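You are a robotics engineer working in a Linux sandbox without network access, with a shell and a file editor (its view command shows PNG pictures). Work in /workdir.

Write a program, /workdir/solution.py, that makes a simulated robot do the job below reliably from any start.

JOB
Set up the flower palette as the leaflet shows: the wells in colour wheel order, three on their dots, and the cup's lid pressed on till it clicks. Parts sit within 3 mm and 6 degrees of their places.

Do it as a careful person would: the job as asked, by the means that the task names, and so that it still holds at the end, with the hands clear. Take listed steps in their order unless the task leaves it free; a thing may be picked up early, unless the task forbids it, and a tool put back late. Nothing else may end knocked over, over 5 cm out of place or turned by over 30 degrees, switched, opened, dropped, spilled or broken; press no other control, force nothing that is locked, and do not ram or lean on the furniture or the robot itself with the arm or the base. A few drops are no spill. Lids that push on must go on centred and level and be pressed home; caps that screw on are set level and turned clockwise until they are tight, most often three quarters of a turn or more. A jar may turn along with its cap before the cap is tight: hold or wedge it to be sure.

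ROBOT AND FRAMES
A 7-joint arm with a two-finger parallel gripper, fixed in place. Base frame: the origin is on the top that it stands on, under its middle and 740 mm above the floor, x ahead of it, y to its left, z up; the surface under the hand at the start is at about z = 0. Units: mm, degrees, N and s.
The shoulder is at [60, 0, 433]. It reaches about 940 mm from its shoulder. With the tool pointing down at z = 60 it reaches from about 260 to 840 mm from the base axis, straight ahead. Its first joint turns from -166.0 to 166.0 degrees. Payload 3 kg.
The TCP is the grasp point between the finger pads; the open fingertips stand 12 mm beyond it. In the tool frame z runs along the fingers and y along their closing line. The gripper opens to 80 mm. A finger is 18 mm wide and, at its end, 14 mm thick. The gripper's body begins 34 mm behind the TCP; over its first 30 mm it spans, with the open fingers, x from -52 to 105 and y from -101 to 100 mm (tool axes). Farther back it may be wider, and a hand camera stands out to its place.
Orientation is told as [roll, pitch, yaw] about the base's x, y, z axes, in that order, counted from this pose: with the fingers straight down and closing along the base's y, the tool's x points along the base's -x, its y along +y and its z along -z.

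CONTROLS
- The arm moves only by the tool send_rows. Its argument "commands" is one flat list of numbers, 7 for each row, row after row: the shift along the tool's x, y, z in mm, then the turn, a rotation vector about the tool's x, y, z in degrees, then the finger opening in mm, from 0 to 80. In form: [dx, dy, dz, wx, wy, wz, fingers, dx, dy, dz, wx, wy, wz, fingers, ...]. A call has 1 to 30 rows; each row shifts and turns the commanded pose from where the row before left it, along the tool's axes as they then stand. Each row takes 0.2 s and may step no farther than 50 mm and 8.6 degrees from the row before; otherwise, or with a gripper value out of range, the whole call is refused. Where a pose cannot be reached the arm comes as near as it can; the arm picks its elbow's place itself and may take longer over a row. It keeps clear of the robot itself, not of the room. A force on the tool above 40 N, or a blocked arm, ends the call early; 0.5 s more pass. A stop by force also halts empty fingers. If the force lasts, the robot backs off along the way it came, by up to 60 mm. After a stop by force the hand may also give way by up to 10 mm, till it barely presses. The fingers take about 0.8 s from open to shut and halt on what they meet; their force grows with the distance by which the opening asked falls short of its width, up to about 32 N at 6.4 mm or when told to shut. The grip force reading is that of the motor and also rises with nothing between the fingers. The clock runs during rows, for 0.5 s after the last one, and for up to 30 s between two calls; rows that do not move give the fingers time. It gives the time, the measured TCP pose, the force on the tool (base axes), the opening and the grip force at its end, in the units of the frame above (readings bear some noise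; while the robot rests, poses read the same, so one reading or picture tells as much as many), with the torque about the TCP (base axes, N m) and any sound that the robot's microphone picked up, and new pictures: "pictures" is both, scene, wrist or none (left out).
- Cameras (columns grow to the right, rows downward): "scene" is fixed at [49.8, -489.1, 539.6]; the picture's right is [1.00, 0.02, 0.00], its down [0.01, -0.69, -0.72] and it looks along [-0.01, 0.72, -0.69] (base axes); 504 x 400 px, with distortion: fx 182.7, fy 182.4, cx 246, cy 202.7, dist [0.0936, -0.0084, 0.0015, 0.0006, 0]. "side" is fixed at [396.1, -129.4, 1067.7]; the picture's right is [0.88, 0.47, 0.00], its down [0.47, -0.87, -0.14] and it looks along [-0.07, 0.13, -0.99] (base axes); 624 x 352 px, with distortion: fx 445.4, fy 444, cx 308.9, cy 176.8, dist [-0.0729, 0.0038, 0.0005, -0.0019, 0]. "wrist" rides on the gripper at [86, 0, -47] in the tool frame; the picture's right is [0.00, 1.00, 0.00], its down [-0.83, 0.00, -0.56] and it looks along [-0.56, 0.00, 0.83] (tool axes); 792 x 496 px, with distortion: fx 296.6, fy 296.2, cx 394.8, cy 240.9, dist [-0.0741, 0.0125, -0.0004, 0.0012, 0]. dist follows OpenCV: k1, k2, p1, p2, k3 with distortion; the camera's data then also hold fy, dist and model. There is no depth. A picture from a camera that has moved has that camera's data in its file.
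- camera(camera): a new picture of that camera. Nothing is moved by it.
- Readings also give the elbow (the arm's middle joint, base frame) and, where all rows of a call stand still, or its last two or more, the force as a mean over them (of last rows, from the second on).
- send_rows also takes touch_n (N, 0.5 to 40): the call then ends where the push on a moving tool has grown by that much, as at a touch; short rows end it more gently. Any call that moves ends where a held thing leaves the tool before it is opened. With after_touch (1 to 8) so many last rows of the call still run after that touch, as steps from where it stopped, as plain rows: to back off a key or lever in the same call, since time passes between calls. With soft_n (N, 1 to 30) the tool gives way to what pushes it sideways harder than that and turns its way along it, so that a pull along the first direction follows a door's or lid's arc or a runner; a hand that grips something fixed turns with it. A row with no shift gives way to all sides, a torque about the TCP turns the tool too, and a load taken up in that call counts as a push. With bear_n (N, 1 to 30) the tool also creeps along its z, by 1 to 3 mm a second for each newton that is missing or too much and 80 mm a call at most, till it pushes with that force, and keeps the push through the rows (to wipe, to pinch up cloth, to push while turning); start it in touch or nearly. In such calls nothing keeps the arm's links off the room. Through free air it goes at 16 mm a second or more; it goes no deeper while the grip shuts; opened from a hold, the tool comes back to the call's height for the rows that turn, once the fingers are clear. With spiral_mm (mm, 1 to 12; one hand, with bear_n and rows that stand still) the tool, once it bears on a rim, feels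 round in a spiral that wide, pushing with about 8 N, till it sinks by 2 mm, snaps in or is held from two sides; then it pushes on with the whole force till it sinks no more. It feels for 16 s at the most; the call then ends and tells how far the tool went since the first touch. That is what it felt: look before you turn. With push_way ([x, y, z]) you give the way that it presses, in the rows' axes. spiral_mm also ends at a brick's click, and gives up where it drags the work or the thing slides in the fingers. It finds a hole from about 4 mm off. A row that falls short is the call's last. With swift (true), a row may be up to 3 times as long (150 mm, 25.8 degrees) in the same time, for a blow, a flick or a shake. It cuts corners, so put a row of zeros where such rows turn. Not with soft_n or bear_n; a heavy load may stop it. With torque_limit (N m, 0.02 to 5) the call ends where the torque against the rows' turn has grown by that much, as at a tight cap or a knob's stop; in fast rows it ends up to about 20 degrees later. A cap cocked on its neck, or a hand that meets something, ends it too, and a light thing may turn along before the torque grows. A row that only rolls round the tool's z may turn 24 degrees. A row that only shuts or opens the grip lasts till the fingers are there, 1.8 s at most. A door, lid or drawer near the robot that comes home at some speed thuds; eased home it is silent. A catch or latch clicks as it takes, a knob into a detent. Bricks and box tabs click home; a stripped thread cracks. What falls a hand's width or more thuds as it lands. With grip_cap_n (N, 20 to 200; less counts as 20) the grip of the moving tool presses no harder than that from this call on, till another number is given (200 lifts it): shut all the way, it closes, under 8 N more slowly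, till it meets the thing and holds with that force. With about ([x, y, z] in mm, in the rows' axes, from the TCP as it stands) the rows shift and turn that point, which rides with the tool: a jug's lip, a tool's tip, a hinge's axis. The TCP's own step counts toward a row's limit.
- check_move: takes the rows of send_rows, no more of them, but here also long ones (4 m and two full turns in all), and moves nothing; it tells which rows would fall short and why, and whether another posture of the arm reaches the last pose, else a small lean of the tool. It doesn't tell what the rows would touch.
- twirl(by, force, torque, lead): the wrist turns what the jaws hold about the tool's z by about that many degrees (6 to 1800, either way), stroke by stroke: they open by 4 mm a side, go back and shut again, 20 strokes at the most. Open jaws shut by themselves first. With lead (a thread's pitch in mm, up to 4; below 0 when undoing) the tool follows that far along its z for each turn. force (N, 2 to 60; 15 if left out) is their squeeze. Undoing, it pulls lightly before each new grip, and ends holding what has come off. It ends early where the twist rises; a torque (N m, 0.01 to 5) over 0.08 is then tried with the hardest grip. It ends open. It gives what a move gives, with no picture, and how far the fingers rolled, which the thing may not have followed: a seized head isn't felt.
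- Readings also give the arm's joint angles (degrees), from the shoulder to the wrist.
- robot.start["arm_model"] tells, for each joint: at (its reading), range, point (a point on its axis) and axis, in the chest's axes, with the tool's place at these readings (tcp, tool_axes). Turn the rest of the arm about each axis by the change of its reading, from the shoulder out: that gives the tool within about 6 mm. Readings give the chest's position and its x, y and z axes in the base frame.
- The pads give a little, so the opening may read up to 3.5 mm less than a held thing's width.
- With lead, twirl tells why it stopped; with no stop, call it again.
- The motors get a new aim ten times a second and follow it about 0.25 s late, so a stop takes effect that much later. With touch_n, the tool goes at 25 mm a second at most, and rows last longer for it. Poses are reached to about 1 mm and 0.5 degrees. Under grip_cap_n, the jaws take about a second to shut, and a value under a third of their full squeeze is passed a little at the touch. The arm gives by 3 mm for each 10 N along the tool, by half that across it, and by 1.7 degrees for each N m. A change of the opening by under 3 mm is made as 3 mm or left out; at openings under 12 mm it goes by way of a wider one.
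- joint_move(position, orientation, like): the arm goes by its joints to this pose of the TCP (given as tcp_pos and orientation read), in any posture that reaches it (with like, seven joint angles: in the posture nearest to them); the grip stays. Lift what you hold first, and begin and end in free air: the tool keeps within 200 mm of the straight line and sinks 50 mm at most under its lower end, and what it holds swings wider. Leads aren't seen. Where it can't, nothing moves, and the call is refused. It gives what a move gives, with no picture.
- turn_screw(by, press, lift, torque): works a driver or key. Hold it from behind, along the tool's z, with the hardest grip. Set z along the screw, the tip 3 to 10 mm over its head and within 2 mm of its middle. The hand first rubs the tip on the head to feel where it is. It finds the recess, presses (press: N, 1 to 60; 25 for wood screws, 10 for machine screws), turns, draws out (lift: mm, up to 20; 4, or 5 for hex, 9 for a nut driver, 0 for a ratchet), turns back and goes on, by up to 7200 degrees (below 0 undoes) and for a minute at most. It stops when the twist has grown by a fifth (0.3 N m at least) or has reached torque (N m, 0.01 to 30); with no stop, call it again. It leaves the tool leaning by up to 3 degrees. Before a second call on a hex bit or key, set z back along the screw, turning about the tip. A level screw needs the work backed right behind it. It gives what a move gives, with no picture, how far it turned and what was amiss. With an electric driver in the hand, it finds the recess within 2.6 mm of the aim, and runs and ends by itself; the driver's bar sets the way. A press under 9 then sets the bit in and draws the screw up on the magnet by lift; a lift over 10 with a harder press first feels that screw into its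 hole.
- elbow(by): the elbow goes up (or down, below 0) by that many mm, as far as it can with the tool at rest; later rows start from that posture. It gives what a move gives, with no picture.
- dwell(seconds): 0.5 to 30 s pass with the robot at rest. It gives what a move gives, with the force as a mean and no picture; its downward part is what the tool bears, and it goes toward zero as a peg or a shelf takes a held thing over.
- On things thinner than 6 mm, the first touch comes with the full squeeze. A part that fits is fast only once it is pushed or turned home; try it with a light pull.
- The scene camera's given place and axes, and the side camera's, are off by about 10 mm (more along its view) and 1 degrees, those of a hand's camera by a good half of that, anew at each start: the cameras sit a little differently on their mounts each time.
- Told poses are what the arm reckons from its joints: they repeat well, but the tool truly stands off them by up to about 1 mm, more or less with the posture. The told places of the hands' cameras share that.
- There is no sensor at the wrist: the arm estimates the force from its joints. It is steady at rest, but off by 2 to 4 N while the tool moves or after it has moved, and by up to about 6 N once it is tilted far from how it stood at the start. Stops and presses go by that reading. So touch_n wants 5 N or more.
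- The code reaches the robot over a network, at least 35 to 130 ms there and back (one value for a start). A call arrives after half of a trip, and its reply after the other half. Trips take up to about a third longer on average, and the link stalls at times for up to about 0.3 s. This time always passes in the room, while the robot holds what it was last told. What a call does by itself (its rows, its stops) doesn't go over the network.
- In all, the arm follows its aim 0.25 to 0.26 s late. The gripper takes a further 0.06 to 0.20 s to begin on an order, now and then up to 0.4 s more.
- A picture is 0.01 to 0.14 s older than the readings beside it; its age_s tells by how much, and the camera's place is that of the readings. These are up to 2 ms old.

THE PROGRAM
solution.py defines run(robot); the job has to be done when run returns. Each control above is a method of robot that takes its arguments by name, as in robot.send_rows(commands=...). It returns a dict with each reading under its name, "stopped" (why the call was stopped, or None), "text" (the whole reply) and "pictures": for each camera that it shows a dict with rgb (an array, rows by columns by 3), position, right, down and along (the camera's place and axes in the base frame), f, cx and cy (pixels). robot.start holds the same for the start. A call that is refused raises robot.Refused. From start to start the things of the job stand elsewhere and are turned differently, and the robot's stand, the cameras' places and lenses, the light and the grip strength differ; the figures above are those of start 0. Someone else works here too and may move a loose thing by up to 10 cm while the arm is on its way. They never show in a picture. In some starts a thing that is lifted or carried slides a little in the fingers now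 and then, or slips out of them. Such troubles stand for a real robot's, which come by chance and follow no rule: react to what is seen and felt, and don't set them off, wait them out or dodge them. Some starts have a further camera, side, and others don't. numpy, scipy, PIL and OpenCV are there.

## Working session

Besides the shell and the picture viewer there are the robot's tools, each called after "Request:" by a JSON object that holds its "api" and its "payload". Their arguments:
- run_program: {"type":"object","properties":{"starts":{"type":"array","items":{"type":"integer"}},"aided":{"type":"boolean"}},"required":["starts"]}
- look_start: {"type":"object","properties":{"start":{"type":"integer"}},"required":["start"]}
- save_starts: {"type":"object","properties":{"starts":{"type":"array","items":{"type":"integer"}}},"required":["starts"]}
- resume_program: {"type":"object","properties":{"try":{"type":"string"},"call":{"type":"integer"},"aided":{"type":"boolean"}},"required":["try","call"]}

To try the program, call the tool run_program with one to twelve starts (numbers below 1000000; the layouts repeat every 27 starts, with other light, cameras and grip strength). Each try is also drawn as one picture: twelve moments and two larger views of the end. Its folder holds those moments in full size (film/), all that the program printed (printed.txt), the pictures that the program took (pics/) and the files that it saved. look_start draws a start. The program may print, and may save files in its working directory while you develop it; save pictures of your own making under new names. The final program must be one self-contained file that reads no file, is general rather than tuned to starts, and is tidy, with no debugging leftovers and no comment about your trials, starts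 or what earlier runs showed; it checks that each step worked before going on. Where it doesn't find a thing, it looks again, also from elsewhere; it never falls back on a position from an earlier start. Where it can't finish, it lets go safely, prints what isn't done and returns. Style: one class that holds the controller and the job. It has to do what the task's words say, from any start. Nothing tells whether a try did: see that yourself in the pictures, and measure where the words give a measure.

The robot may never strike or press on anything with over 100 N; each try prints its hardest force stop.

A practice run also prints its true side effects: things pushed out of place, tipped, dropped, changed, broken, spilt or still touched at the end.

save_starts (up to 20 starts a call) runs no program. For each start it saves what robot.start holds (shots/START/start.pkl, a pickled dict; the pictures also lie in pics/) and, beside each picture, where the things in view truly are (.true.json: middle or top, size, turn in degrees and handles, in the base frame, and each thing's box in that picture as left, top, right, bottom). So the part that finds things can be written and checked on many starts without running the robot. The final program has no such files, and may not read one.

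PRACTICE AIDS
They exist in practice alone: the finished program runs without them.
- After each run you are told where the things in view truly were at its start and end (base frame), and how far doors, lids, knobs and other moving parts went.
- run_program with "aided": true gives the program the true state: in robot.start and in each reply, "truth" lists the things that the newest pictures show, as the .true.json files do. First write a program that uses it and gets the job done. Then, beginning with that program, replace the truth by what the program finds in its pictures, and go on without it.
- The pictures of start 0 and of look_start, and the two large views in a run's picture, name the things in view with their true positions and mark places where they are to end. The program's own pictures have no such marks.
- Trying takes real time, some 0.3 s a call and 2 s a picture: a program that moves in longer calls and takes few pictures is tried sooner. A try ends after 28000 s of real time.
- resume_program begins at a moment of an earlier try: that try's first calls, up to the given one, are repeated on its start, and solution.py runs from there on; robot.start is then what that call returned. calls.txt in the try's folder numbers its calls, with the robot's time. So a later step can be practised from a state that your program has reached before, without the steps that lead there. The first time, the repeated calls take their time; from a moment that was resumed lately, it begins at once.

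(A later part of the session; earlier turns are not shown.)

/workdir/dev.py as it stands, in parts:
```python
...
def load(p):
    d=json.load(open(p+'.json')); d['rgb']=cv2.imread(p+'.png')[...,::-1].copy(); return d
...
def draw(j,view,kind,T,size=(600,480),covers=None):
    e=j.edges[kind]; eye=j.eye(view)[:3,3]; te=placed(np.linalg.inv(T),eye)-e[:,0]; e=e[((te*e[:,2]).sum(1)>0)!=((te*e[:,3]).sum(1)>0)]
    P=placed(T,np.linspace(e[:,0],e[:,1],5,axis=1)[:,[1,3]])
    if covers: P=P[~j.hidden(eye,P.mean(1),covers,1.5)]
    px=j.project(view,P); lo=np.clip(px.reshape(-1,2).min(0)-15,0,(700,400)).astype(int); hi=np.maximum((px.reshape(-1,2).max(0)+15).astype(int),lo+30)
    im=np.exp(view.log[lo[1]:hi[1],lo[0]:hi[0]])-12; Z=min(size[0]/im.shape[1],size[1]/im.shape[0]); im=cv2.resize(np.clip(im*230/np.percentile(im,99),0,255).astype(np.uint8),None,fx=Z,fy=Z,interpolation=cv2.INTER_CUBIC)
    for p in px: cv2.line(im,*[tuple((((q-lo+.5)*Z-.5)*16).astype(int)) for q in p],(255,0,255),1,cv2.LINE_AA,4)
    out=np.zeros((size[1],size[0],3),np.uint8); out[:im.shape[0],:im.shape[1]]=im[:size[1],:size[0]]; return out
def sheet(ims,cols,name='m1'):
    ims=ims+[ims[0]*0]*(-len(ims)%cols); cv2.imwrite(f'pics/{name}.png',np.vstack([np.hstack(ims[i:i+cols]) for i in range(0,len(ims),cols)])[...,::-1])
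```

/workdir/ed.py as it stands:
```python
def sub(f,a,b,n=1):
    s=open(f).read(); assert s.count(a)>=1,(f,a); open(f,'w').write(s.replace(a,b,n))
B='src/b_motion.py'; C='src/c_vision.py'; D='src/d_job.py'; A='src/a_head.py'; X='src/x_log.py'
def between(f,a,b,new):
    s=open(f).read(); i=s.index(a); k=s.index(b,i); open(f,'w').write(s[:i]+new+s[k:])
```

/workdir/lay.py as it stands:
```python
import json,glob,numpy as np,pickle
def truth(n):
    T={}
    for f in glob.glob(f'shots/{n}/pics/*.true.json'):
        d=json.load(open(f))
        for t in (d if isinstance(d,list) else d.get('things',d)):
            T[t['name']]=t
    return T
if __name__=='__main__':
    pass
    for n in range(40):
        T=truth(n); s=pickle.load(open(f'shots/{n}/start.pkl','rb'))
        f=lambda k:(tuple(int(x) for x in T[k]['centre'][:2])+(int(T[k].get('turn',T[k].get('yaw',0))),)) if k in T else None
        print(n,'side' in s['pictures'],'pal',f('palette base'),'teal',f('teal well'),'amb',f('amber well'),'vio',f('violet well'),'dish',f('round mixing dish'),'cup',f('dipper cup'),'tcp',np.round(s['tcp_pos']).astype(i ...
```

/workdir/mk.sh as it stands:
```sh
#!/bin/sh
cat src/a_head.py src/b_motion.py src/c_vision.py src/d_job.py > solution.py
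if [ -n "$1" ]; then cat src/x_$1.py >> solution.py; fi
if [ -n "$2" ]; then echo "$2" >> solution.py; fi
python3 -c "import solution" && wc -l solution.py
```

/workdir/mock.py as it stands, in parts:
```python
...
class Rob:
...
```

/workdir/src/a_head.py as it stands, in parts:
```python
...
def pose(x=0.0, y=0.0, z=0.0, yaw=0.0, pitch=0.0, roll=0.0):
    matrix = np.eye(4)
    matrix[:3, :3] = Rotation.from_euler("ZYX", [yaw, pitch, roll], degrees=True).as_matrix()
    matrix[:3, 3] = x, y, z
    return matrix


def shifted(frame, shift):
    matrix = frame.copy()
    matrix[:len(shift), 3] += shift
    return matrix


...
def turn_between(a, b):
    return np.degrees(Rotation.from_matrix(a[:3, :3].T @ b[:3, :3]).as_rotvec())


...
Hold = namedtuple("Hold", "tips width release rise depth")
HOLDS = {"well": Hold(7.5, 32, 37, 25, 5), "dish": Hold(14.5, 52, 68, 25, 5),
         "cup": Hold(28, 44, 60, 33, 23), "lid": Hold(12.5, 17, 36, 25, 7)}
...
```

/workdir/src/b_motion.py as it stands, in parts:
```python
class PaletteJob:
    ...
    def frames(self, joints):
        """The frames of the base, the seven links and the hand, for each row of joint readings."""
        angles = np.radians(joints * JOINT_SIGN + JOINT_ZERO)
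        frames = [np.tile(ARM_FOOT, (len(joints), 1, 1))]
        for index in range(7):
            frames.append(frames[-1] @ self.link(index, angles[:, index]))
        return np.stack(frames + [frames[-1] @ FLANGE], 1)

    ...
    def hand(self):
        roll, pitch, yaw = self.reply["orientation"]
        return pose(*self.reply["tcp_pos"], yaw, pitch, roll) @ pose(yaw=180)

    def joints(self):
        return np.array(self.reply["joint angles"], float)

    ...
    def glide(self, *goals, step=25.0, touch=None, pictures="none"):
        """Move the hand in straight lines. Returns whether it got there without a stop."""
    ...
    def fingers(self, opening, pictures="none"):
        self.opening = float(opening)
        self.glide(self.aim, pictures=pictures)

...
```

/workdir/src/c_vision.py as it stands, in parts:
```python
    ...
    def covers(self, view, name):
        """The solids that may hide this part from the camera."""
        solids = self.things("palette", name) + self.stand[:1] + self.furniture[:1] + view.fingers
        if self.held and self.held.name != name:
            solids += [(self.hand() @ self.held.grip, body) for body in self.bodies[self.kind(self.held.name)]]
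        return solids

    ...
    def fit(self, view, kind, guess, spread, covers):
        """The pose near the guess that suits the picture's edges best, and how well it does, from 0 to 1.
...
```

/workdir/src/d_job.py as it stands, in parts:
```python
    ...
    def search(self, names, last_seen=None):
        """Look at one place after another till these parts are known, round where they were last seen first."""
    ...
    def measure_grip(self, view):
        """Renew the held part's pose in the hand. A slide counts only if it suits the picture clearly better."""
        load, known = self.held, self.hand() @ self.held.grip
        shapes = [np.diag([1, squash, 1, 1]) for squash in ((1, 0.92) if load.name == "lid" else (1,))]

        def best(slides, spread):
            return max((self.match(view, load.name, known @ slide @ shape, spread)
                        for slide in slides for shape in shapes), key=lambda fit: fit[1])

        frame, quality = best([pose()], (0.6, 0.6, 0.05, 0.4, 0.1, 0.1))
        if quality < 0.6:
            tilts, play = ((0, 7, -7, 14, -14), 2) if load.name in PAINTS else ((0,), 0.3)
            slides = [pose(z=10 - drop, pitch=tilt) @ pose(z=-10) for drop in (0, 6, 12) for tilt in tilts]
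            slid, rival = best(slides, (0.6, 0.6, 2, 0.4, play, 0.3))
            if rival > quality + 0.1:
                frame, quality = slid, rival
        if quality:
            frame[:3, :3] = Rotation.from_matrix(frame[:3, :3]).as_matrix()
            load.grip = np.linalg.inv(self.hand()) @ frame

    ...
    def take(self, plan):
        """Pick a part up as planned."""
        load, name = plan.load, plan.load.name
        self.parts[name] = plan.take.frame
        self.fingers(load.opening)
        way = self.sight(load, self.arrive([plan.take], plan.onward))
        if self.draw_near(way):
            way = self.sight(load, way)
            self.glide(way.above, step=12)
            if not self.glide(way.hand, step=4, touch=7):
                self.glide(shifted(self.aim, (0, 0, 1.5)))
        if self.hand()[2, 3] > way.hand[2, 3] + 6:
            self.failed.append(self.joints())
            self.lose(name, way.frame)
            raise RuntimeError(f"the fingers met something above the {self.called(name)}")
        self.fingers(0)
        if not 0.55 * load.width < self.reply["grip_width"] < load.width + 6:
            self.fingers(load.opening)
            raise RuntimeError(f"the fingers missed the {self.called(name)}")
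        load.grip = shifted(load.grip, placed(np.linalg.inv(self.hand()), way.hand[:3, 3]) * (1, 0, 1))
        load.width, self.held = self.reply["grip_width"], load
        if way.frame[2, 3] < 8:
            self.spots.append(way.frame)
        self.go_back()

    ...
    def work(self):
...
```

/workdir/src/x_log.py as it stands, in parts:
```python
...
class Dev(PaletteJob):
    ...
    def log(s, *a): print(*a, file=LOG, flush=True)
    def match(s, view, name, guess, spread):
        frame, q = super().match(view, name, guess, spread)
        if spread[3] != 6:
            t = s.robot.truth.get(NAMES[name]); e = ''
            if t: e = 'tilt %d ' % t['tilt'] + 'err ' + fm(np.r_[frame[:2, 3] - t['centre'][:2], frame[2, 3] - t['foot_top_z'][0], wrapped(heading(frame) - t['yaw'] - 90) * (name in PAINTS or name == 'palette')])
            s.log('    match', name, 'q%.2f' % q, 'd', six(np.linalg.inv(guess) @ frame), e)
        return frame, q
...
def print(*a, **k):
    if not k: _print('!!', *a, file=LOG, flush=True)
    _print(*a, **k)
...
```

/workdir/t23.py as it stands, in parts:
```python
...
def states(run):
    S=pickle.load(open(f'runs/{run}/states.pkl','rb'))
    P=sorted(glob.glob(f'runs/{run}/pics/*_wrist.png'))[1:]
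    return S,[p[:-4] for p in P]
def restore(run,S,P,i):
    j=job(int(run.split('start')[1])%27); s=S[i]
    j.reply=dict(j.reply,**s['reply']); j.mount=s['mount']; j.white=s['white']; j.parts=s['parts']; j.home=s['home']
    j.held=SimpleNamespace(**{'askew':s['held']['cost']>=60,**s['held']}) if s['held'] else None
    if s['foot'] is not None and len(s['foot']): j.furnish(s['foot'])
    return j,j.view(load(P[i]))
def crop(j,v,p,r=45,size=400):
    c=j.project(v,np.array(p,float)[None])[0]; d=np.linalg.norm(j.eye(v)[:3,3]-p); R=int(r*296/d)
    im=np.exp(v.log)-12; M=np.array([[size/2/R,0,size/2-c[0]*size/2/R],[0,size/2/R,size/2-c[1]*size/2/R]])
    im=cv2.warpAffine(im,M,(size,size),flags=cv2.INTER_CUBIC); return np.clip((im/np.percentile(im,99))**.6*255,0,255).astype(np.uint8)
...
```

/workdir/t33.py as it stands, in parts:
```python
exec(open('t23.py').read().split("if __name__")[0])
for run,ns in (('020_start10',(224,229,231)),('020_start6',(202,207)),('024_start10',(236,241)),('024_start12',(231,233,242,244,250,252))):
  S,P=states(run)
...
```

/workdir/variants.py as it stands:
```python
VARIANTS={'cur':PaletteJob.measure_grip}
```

```bash
cd /workdir; cat > t42.py <<'P'
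import sys; A=sys.argv[1:]; sys.argv=sys.argv[:1]
exec(open('mock.py').read().split("if __name__")[0])
class M2(M):
    def route(s,goal):
        w=super().route(goal)
        if w is None: print('  no route',s.held and s.held.name,s.joints().round(),goal.round(),s.hand()[:3,3].round(),s.frames(goal[None])[0,-1,:3,3].round(), s.held and Rotation.from_matrix(np.linalg.inv(s.held.grip)[:3,:3]).as_euler('ZYX',degrees=True).round())
        return w
    def reachable(s,*g):
        r=super().reachable(*g)
        if not r: print('  unreachable',s.joints().round())
        return r
for n in map(int,A):
    r=Rob(n); j=M2(r); r.j=j; r.H=j.hand(); print('==',n); j.work()
P
python3 t42.py 2 17 22; awk '/PLAN amber/{f++} f==1' runs/028_start20/log.txt | grep -v "match" | cut -c1-150 | head -24
```

```text
== 2
  unreachable [-79.  15.  30. 166. -81.   8. -14.]
  unreachable [-79.  15.  30. 166. -81.   8.  16.]
  unreachable [-79.  15.  30. 166. -81.   8.  46.]
  unreachable [-79.  15.  30. 166. -81.   8. -44.]
A step didn't work: the arm can't get there.
The palette is set up.
== 17
  unreachable [-77.  15.  29. 166. -80.   7. -14.]
  unreachable [-77.  15.  29. 166. -80.   7.  16.]
  unreachable [-77.  15.  29. 166. -80.   7.  46.]
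  unreachable [-77.  15.  29. 166. -80.   7.  76.]
A step didn't work: the arm can't get there.
The palette is set up.
== 22
  unreachable [-59.  14.  23. 166. -79.   5.  -2.]
  unreachable [-59.  14.  23. 166. -79.   5. -32.]
  unreachable [-59.  14.  23. 166. -79.   5.  28.]
  unreachable [-59.  14.  23. 166. -79.   5.  58.]
A step didn't work: the arm can't get there.
The palette is set up.
PLAN amber [12.0 -0.0 22.4 180.0 -30.0 0.0] cost 239  0.1s
  58 s t85.3 [460.6 -79.0 85.9] F [1 1 -2] w48.2 q [-11 28 -0 149 1 3 34]   
  59 j t87.3 [147.0 -170.8 76.8] F [1 -1 -2] w48.2 q [-41 24 -13 167 2 20 -11]   
  61 s t88.3 [147.2 -170.8 76.7] F [1 -1 -2] w48.2 q [-41 24 -13 167 2 20 -11] {'pictures': 'wrist'}  
  62 s t89.6 [149.8 -170.2 50.7] F [-0 0 -0] w48.2 q [-43 30 -10 164 3 16 -12]   
  63 s t90.4 [149.8 -170.2 50.6] F [-0 -0 -0] w48.2 q [-43 30 -10 164 3 16 -12] {'pictures': 'wrist'}  
  64 s t91.3 [150.1 -170.4 51.7] F [0 1 -0] w48.2 q [-43 30 -10 164 3 16 -12]   
  65 s t93.3 [149.8 -170.0 26.4] F [1 0 1] w48.2 q [-45 36 -8 161 4 12 -12] {'touch_n': 7}  
  66 s t94.6 [149.7 -170.0 26.4] F [1 0 1] w31.1 q [-45 36 -8 161 4 12 -12]   
  67 s t96.4 [149.4 -169.7 79.8] F [1 -1 -1] w31.1 q [-40 23 -13 167 2 20 -11]   
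  68 s t97.3 [149.5 -169.7 79.5] F [1 -1 -1] w31.1 q [-40 23 -13 167 2 20 -11] {'pictures': 'wrist'}  
    grip [11.8 -0.3 21.7 179.7 -38.8 0.0] true-in-hand [4.3 -0.2 -16.9] tilt 0
!! A step didn't work: the arm can't get there.
  69 j t98.9 [149.3 -170.2 78.8] F [1 -1 -3] w31.1 q [-42 25 -12 161 -2 32 -8]   
  71 s t99.9 [149.3 -170.1 78.7] F [1 -1 -3] w31.1 q [-42 25 -12 161 -2 32 -8] {'pictures': 'wrist'}  
    grip [11.7 -0.1 21.7 179.5 -38.8 0.0] true-in-hand [4.5 0.2 -17.4] tilt 9
  72 s t101.4 [149.5 -169.4 50.1] F [1 -1 -3] w31.1 q [-44 32 -10 159 0 28 -8]   
  73 s t102.3 [149.5 -169.5 50.4] F [1 -1 -2] w31.1 q [-44 32 -10 159 0 28 -8] {'pictures': 'wrist'}  
    grip [11.6 -0.2 21.7 179.6 -38.8 0.0] true-in-hand [4.0 0.1 -16.5] tilt 9
    goal [149.3 -170.0 25.7]
  74 s t103.5 [149.5 -169.4 50.4] F [1 -1 -3] w31.1 q [-44 32 -10 159 0 28 -8]   
  75 s t104.9 [149.6 -170.1 34.2] F [1 -0 -1] w31.1 q [-44 36 -9 157 1 26 -8] {'touch_n': 9}  
  76 s t106.8 [149.6 -170.1 28.1] F [1 -1 -2] w31.1 q [-44 37 -9 156 1 25 -8] {'touch_n': 6} stopped in row 6: touch 
INSERT amber [-0.3 -0.2 2.4 0.0 0.0 0.0]
```

```bash
cd /workdir; grep -A18 "  68 s t97.3" runs/028_start20/log.txt | cut -c1-120 | head -19; cat > t36.py <<'P'
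exec(open('t23.py').read().split("if __name__")[0])
ims=[]
for run,n in (('028_start20',68),('027_start16',88),('024_start12',113)):
    S,P=states(run); i=[s['n'] for s in S].index(n)
    j,v=restore(run,S,P,i); name=j.held.name; t=S[i]['truth'][name+' well']; T=pose(*t['centre'][:2],t['centre'][2]-10,t['yaw']+90)
    F,q=j.fit(v,'well',T,np.array((1,1,.05,.5,.1,.1)),j.covers(v,name)); print(q,t['tilt'])
    ims.append(draw(j,v,'well',F,(420,400),j.covers(v,name)))
    j.measure_grip(v); ims.append(draw(j,v,'well',j.hand()@j.held.grip,(420,400),j.covers(v,name)))
sheet(ims[::2]+ims[1::2],3)
P
python3 t36.py
```

```text
  68 s t97.3 [149.5 -169.7 79.5] F [1 -1 -1] w31.1 q [-40 23 -13 167 2 20 -11] {'pictures': 'wrist'}  
    match amber q0.43 d [0.3 0.1 -0.0 0.4 0.0 0.0] tilt 0 err [0.3 -0.4 0.1 0.4]
    match amber q0.45 d [-0.0 -0.2 1.1 -0.3 0.2 0.2] tilt 0 err [-0.1 -0.4 1.2 -0.3]
    match amber q0.42 d [0.2 0.6 0.9 0.3 -0.6 0.3] tilt 0 err [-0.2 0.8 1.0 0.3]
    match amber q0.47 d [-0.1 -0.3 0.0 -0.4 4.3 -0.1] tilt 0 err [0.6 -1.3 0.2 -0.3]
    match amber q0.38 d [0.6 0.7 2.0 0.0 -3.5 -0.5] tilt 0 err [-0.5 1.2 2.2 0.2]
    match amber q0.55 d [0.9 0.3 -1.4 0.3 5.2 0.0] tilt 0 err [2.8 -2.7 -0.7 0.4]
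    match amber q0.45 d [0.2 0.2 1.5 0.3 1.5 -0.0] tilt 0 err [0.3 -0.3 -4.4 0.4]
    match amber q0.51 d [0.9 0.3 1.9 0.3 -4.7 0.1] tilt 0 err [0.1 -0.1 -4.1 0.4]
    match amber q0.52 d [1.1 0.5 -0.6 0.3 3.6 0.2] tilt 0 err [2.0 -1.6 -6.3 0.4]
    match amber q0.35 d [-0.3 -0.1 -1.3 0.2 -4.7 -0.1] tilt 0 err [-2.2 1.8 -6.8 0.2]
    match amber q0.42 d [0.4 -0.3 -0.2 0.6 3.1 -0.0] tilt 0 err [1.8 -2.5 -5.7 0.6]
    match amber q0.36 d [1.0 -0.2 -0.7 -0.0 -3.1 0.1] tilt 0 err [0.6 -1.2 -12.6 0.0]
    match amber q0.00 d [0.5 0.6 -1.5 0.0 -0.2 0.3] tilt 0 err [-0.2 0.8 -13.3 0.0]
    match amber q0.40 d [0.1 -0.3 -0.0 0.0 2.8 -0.1] tilt 0 err [0.7 -1.4 -11.9 0.0]
    match amber q0.00 d [-0.8 -0.2 -0.2 -0.5 -2.9 -0.3] tilt 0 err [-2.5 1.9 -11.5 -0.4]
    match amber q0.40 d [0.1 -0.3 -1.8 -0.3 4.9 -0.1] tilt 0 err [1.9 -2.6 -13.3 -0.3]
    grip [11.8 -0.3 21.7 179.7 -38.8 0.0] true-in-hand [4.3 -0.2 -16.9] tilt 0
!! A step didn't work: the arm can't get there.
0.47675384836107293 0
0.5003885434039028 1
0.3669706442056691 10
```

View /workdir/pics/m1.png

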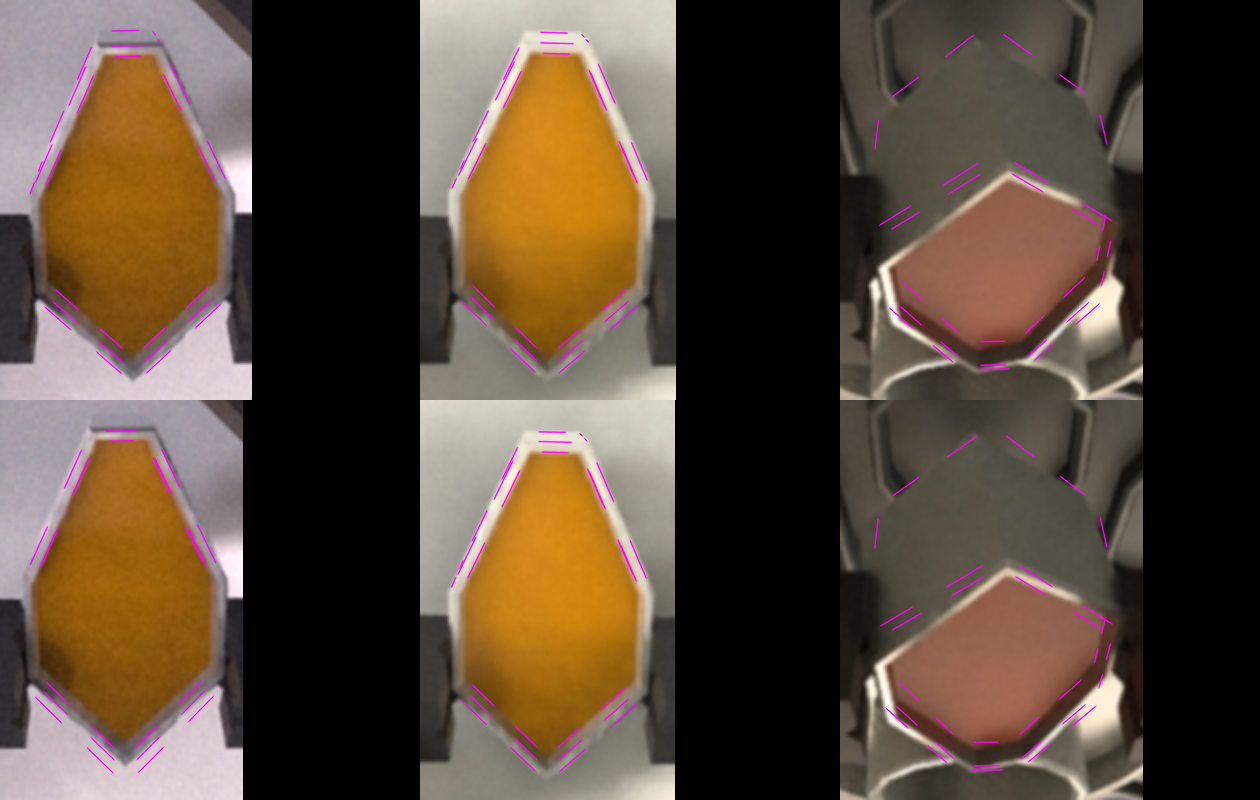

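```bash
cd /workdir; awk '/PLAN orange/{f++} /PLAN red/{exit} f>=1' runs/024_start12/log.txt | cut -c1-140 | head -60; python3 - <<'P'
exec(open('t23.py').read().split("if __name__")[0])
run='024_start12'; S,P=states(run); ims=[]
for i,s in enumerate(S):
    if 98<=s['n']<=125 and 'orange well' in s['truth']:
        j,v=restore(run,S,P,i); t=s['truth']['orange well']; print(s['n'],t['centre'],t['yaw'],t['tilt']); ims.append(crop(j,v,t['centre'],50,300))
sheet(ims,4)
P
```

```text
PLAN orange [9.0 0.0 19.5 0.0 0.0 0.0] cost 126  0.4s
  96 s t132.4 [391.3 -161.9 87.6] F [-0 0 -2] w48.1 q [-62 30 27 146 3 26 34]   
  97 j t135.7 [476.9 216.0 75.3] F [-2 1 -1] w48.1 q [27 34 0 138 -2 8 2]   
  99 s t136.5 [477.0 215.5 75.1] F [-2 0 -1] w48.1 q [27 34 0 138 -2 8 2] {'pictures': 'wrist'}  
    match orange q0.67 d [0.4 0.7 0.4 -0.5 0.5 0.3] tilt 0 err [2.3 0.6 -0.4 0.1]
  100 s t137.8 [476.9 215.0 48.4] F [-0 2 -2] w48.1 q [27 38 -0 136 -2 6 2]   
  101 s t138.5 [476.9 214.9 48.5] F [-0 2 -2] w48.1 q [27 38 -0 136 -2 6 2] {'pictures': 'wrist'}  
    match orange q0.55 d [0.7 0.0 0.8 0.6 0.9 0.4] tilt 0 err [1.7 0.3 0.4 0.6]
  102 s t139.3 [476.9 214.9 48.5] F [-0 3 -1] w48.1 q [27 38 0 136 -2 6 2]   
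  103 s t141.2 [477.0 214.5 23.8] F [-1 2 -1] w48.1 q [27 43 -0 134 -2 4 2] {'touch_n': 7}  
  104 s t146.8 [476.9 214.4 24.0] F [2 1 -0] w34.8 q [28 43 -0 134 -2 4 2]   
  105 s t147.6 [476.9 214.4 24.0] F [2 1 -0] w34.8 q [28 43 -0 134 -2 4 2] {'pictures': 'wrist'}  
    match orange q0.43 d [0.1 0.9 -0.0 0.7 0.1 -0.0] tilt 1 err [2.0 0.4 0.4 -1.8]
    match orange q0.53 d [-0.8 1.0 -0.3 2.2 0.8 0.4] tilt 1 err [2.8 0.7 0.1 -0.3]
    match orange q0.49 d [-0.8 1.2 -0.4 1.8 1.2 1.4] tilt 1 err [2.9 0.6 0.0 -0.7]
    grip [8.6 -1.0 19.6 -0.7 -0.1 0.0] true-in-hand [-6.6 0.4 -10.0] tilt 1
  106 s t149.4 [477.0 213.9 76.8] F [-2 2 -3] w31.9 q [27 33 0 138 -2 9 2]   
  107 j t151.1 [474.9 58.9 79.6] F [-1 1 -1] w32.1 q [8 30 -0 147 -2 3 -34]   
  108 j t152.7 [423.4 -70.2 82.7] F [-1 2 -2] w32.1 q [-11 27 -1 156 -5 -2 -66]   
  109 j t154.2 [337.1 -159.7 85.8] F [-0 2 -2] w32.1 q [-30 25 -2 164 -7 -9 -101]   
  111 s t155.0 [337.3 -159.6 85.8] F [-1 1 -2] w32.1 q [-29 25 -2 164 -7 -9 -101] {'pictures': 'wrist'}  
    match orange q0.00 d [0.9 0.9 0.0 0.6 0.1 -0.0] tilt 10 err [1.9 -0.5 6.2 -0.5]
    match orange q0.44 d [-1.0 -0.6 -3.9 -0.8 2.2 0.5] tilt 10 err [0.9 1.7 2.3 -1.9]
    match orange q0.42 d [8.0 0.6 -0.6 2.5 -0.1 0.9] tilt 10 err [0.0 -7.3 5.5 1.3]
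    grip [8.7 -0.1 23.9 0.0 -2.3 -0.5] true-in-hand [-7.8 -0.2 -12.8] tilt 10
    match palette q0.56 d [0.0 -0.5 0.8 -0.2 -0.0 0.2] tilt 0 err [0.3 -0.4 0.2 -0.3]
  112 s t156.2 [337.2 -160.8 62.4] F [-1 2 -2] w32.1 q [-22 31 -6 161 -4 -13 -101]   
  113 s t156.9 [337.3 -160.6 62.5] F [-0 2 -2] w32.1 q [-22 31 -6 161 -4 -13 -101] {'pictures': 'wrist'}  
    match orange q0.42 d [-0.1 0.2 -0.0 -0.3 -0.0 0.0] tilt 10 err [0.6 0.8 2.6 -2.5]
    match orange q0.41 d [-1.4 0.2 -0.6 -0.7 -0.1 1.3] tilt 10 err [0.9 2.0 2.0 -2.9]
    match orange q0.47 d [-0.2 0.9 0.0 -0.1 -0.7 4.0] tilt 10 err [1.4 0.7 2.6 -2.3]
    grip [9.1 0.6 23.8 0.2 -1.6 -4.5] true-in-hand [-8.3 0.0 -13.2] tilt 10
    match palette q0.45 d [0.0 0.5 -0.1 -0.0 0.1 0.2] tilt 0 err [0.7 -0.1 0.0 -0.4]
    goal [338.4 -160.6 37.5]
  114 s t157.9 [338.3 -161.0 62.8] F [0 0 -2] w32.1 q [-22 30 -7 160 -4 -5 -100]   
  115 s t159.2 [338.6 -161.0 48.1] F [-0 2 -2] w32.1 q [-22 33 -6 158 -4 -7 -100] {'touch_n': 9}  
  116 s t161.4 [338.3 -160.0 40.8] F [-0 1 -0] w32.1 q [-22 35 -6 158 -4 -8 -100] {'touch_n': 6} stopped in row 8: touch 
INSERT orange [-0.5 -0.3 3.3 0.0 0.0 0.0]
  117 s t162.5 [338.3 -160.0 40.8] F [-0 1 -1] w37.0 q [-22 35 -6 158 -4 -8 -100]   
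  118 s t164.1 [338.8 -160.5 90.5] F [0 1 -2] w37.0 q [-21 23 -8 162 -5 -1 -100]   
  119 s t164.9 [338.8 -160.5 90.3] F [0 1 -2] w37.0 q [-21 23 -8 162 -5 -1 -100] {'pictures': 'wrist'}  
    match palette q0.55 d [0.3 -0.4 0.0 0.2 -0.0 0.1] tilt 0 err [0.6 -0.6 0.1 -0.2]
    match orange q0.71 d [0.0 0.5 -3.0 -1.0 0.2 0.5] tilt 0 err [1.2 -0.2 -0.0 0.7]
HOME orange True [-0.9 -0.2 0.0 -1.1 0.2 0.5]
99 [483.0, 218.0, 14.0] 116.0 0
101 [483.0, 218.0, 14.0] 116.0 0
105 [483.0, 217.0, 14.0] 120.0 1
111 [339.0, -152.0, 73.0] 168.0 10
113 [339.0, -153.0, 49.0] 169.0 10
119 [339.0, -151.0, 24.0] 165.0 0
123 [339.0, -151.0, 24.0] 165.0 0
125 [339.0, -151.0, 24.0] 165.0 0<string>:16: RuntimeWarning: invalid value encountered in power
<string>:16: RuntimeWarning: invalid value encountered in cast
<string>:16: RuntimeWarning: invalid value encountered in divide
```

View /workdir/pics/m1.png

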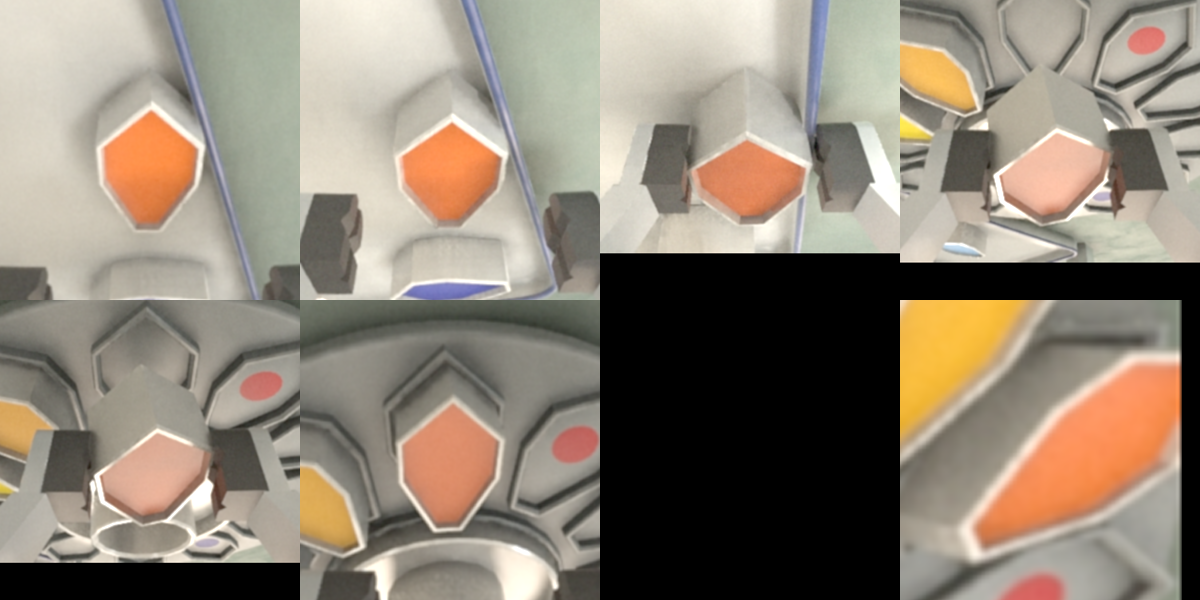

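```bash
cd /workdir; python3 - <<'P'
import re,glob,collections
W=collections.defaultdict(list)
for f in sorted(glob.glob('runs/0[23]*_start*/log.txt')):
    L=open(f).read().split('\n'); name=None
    for i,l in enumerate(L):
        if l.startswith('PLAN'):
            m=re.match(r'PLAN (.*) \[(.*)\] cost',l); name=m[1]; turn=round(float(m[2].split()[3]))%180
        if name and "'touch_n': 7" in l:
            t='touch' in l.split('}')[-1]
            w=[float(re.search(r'\] w([\d.]+)',x)[1]) for x in L[i+1:i+2+t] if '] w' in x]
            if w: W[(name if name in('dish','cup','lid') else 'well',turn)].append((w[-1],f[5:-8],l.split()[0],t))
for k,v in sorted(W.items()):
    v.sort(); print(k,len(v),'min',v[0][0],'med',v[len(v)//2][0],'top',v[-5:] if k==('well',0) else v[-1],'touch',sum(x[3] for x in v))
print([x for x in W['well',0] if x[3]][:12])
P
python3 - <<'P'
from ed import *
sub(D,'''        self.fingers(0)
        if not 0.55 * load.width''','''        self.fingers(0)
        if self.reply["grip_width"] > load.width + 1.2:
            # The tray's rim is caught as well: take hold above it.
            self.fingers(load.opening)
            self.glide(shifted(self.aim, (0, 0, 4)))
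            self.fingers(0)
        if not 0.55 * load.width''')
sub(D,"if rival > quality + 0.1:\n                frame, quality = slid, rival","if rival > quality + 0.1 + 0.006 * np.linalg.norm(turn_between(known, slid)):\n                frame, quality = slid, rival")
P
```

```text
('cup', 0) 30 min 42.8 med 43.2 top (43.6, '028_start27', '359', False) touch 0
('dish', 0) 30 min 52.4 med 52.9 top (53.4, '020_start6', '26', False) touch 0
('lid', 0) 31 min 14.8 med 15.2 top (16.0, '027_start16', '471', False) touch 0
('well', 0) 386 min 30.8 med 31.3 top [(48.3, '028_start21', '52', True), (48.3, '028_start21', '61', True), (48.3, '028_start21', '70', True), (48.3, '028_start21', '79', True), (48.3, '028_start21', '92', True)] touch 9
('well', 45) 2 min 35.2 med 37.9 top (37.9, '020_start11', '257', False) touch 0
('well', 70) 2 min 42.7 med 52.4 top (52.4, '024_start12', '192', False) touch 1
('well', 135) 9 min 34.7 med 35.4 top (36.2, '027_start20', '196', False) touch 0
('well', 155) 2 min 34.5 med 34.8 top (34.8, '027_start16', '344', False) touch 0
[(31.0, '020_start9', '294', True), (31.1, '028_start39', '277', True), (48.3, '028_start21', '106', True), (48.3, '028_start21', '43', True), (48.3, '028_start21', '52', True), (48.3, '028_start21', '61', True), (48.3, '028_start21', '70', True), (48.3, '028_start21', '79', True), (48.3, '028_start21', '92', True)]
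```

```bash
cd /workdir; python3 - <<'P'
from ed import *
sub(A,'"dish": Hold(14.5, 52, 68, 25, 5)','"dish": Hold(14.5, 53, 68, 25, 5)')
P
./mk.sh log; python3 mock.py 9 2>&1 | tail -3
```

```text
1348 solution.py
== 9
The palette is set up.
  t 469 calls 300 pics 122 cpu 13 ['cal6']
```

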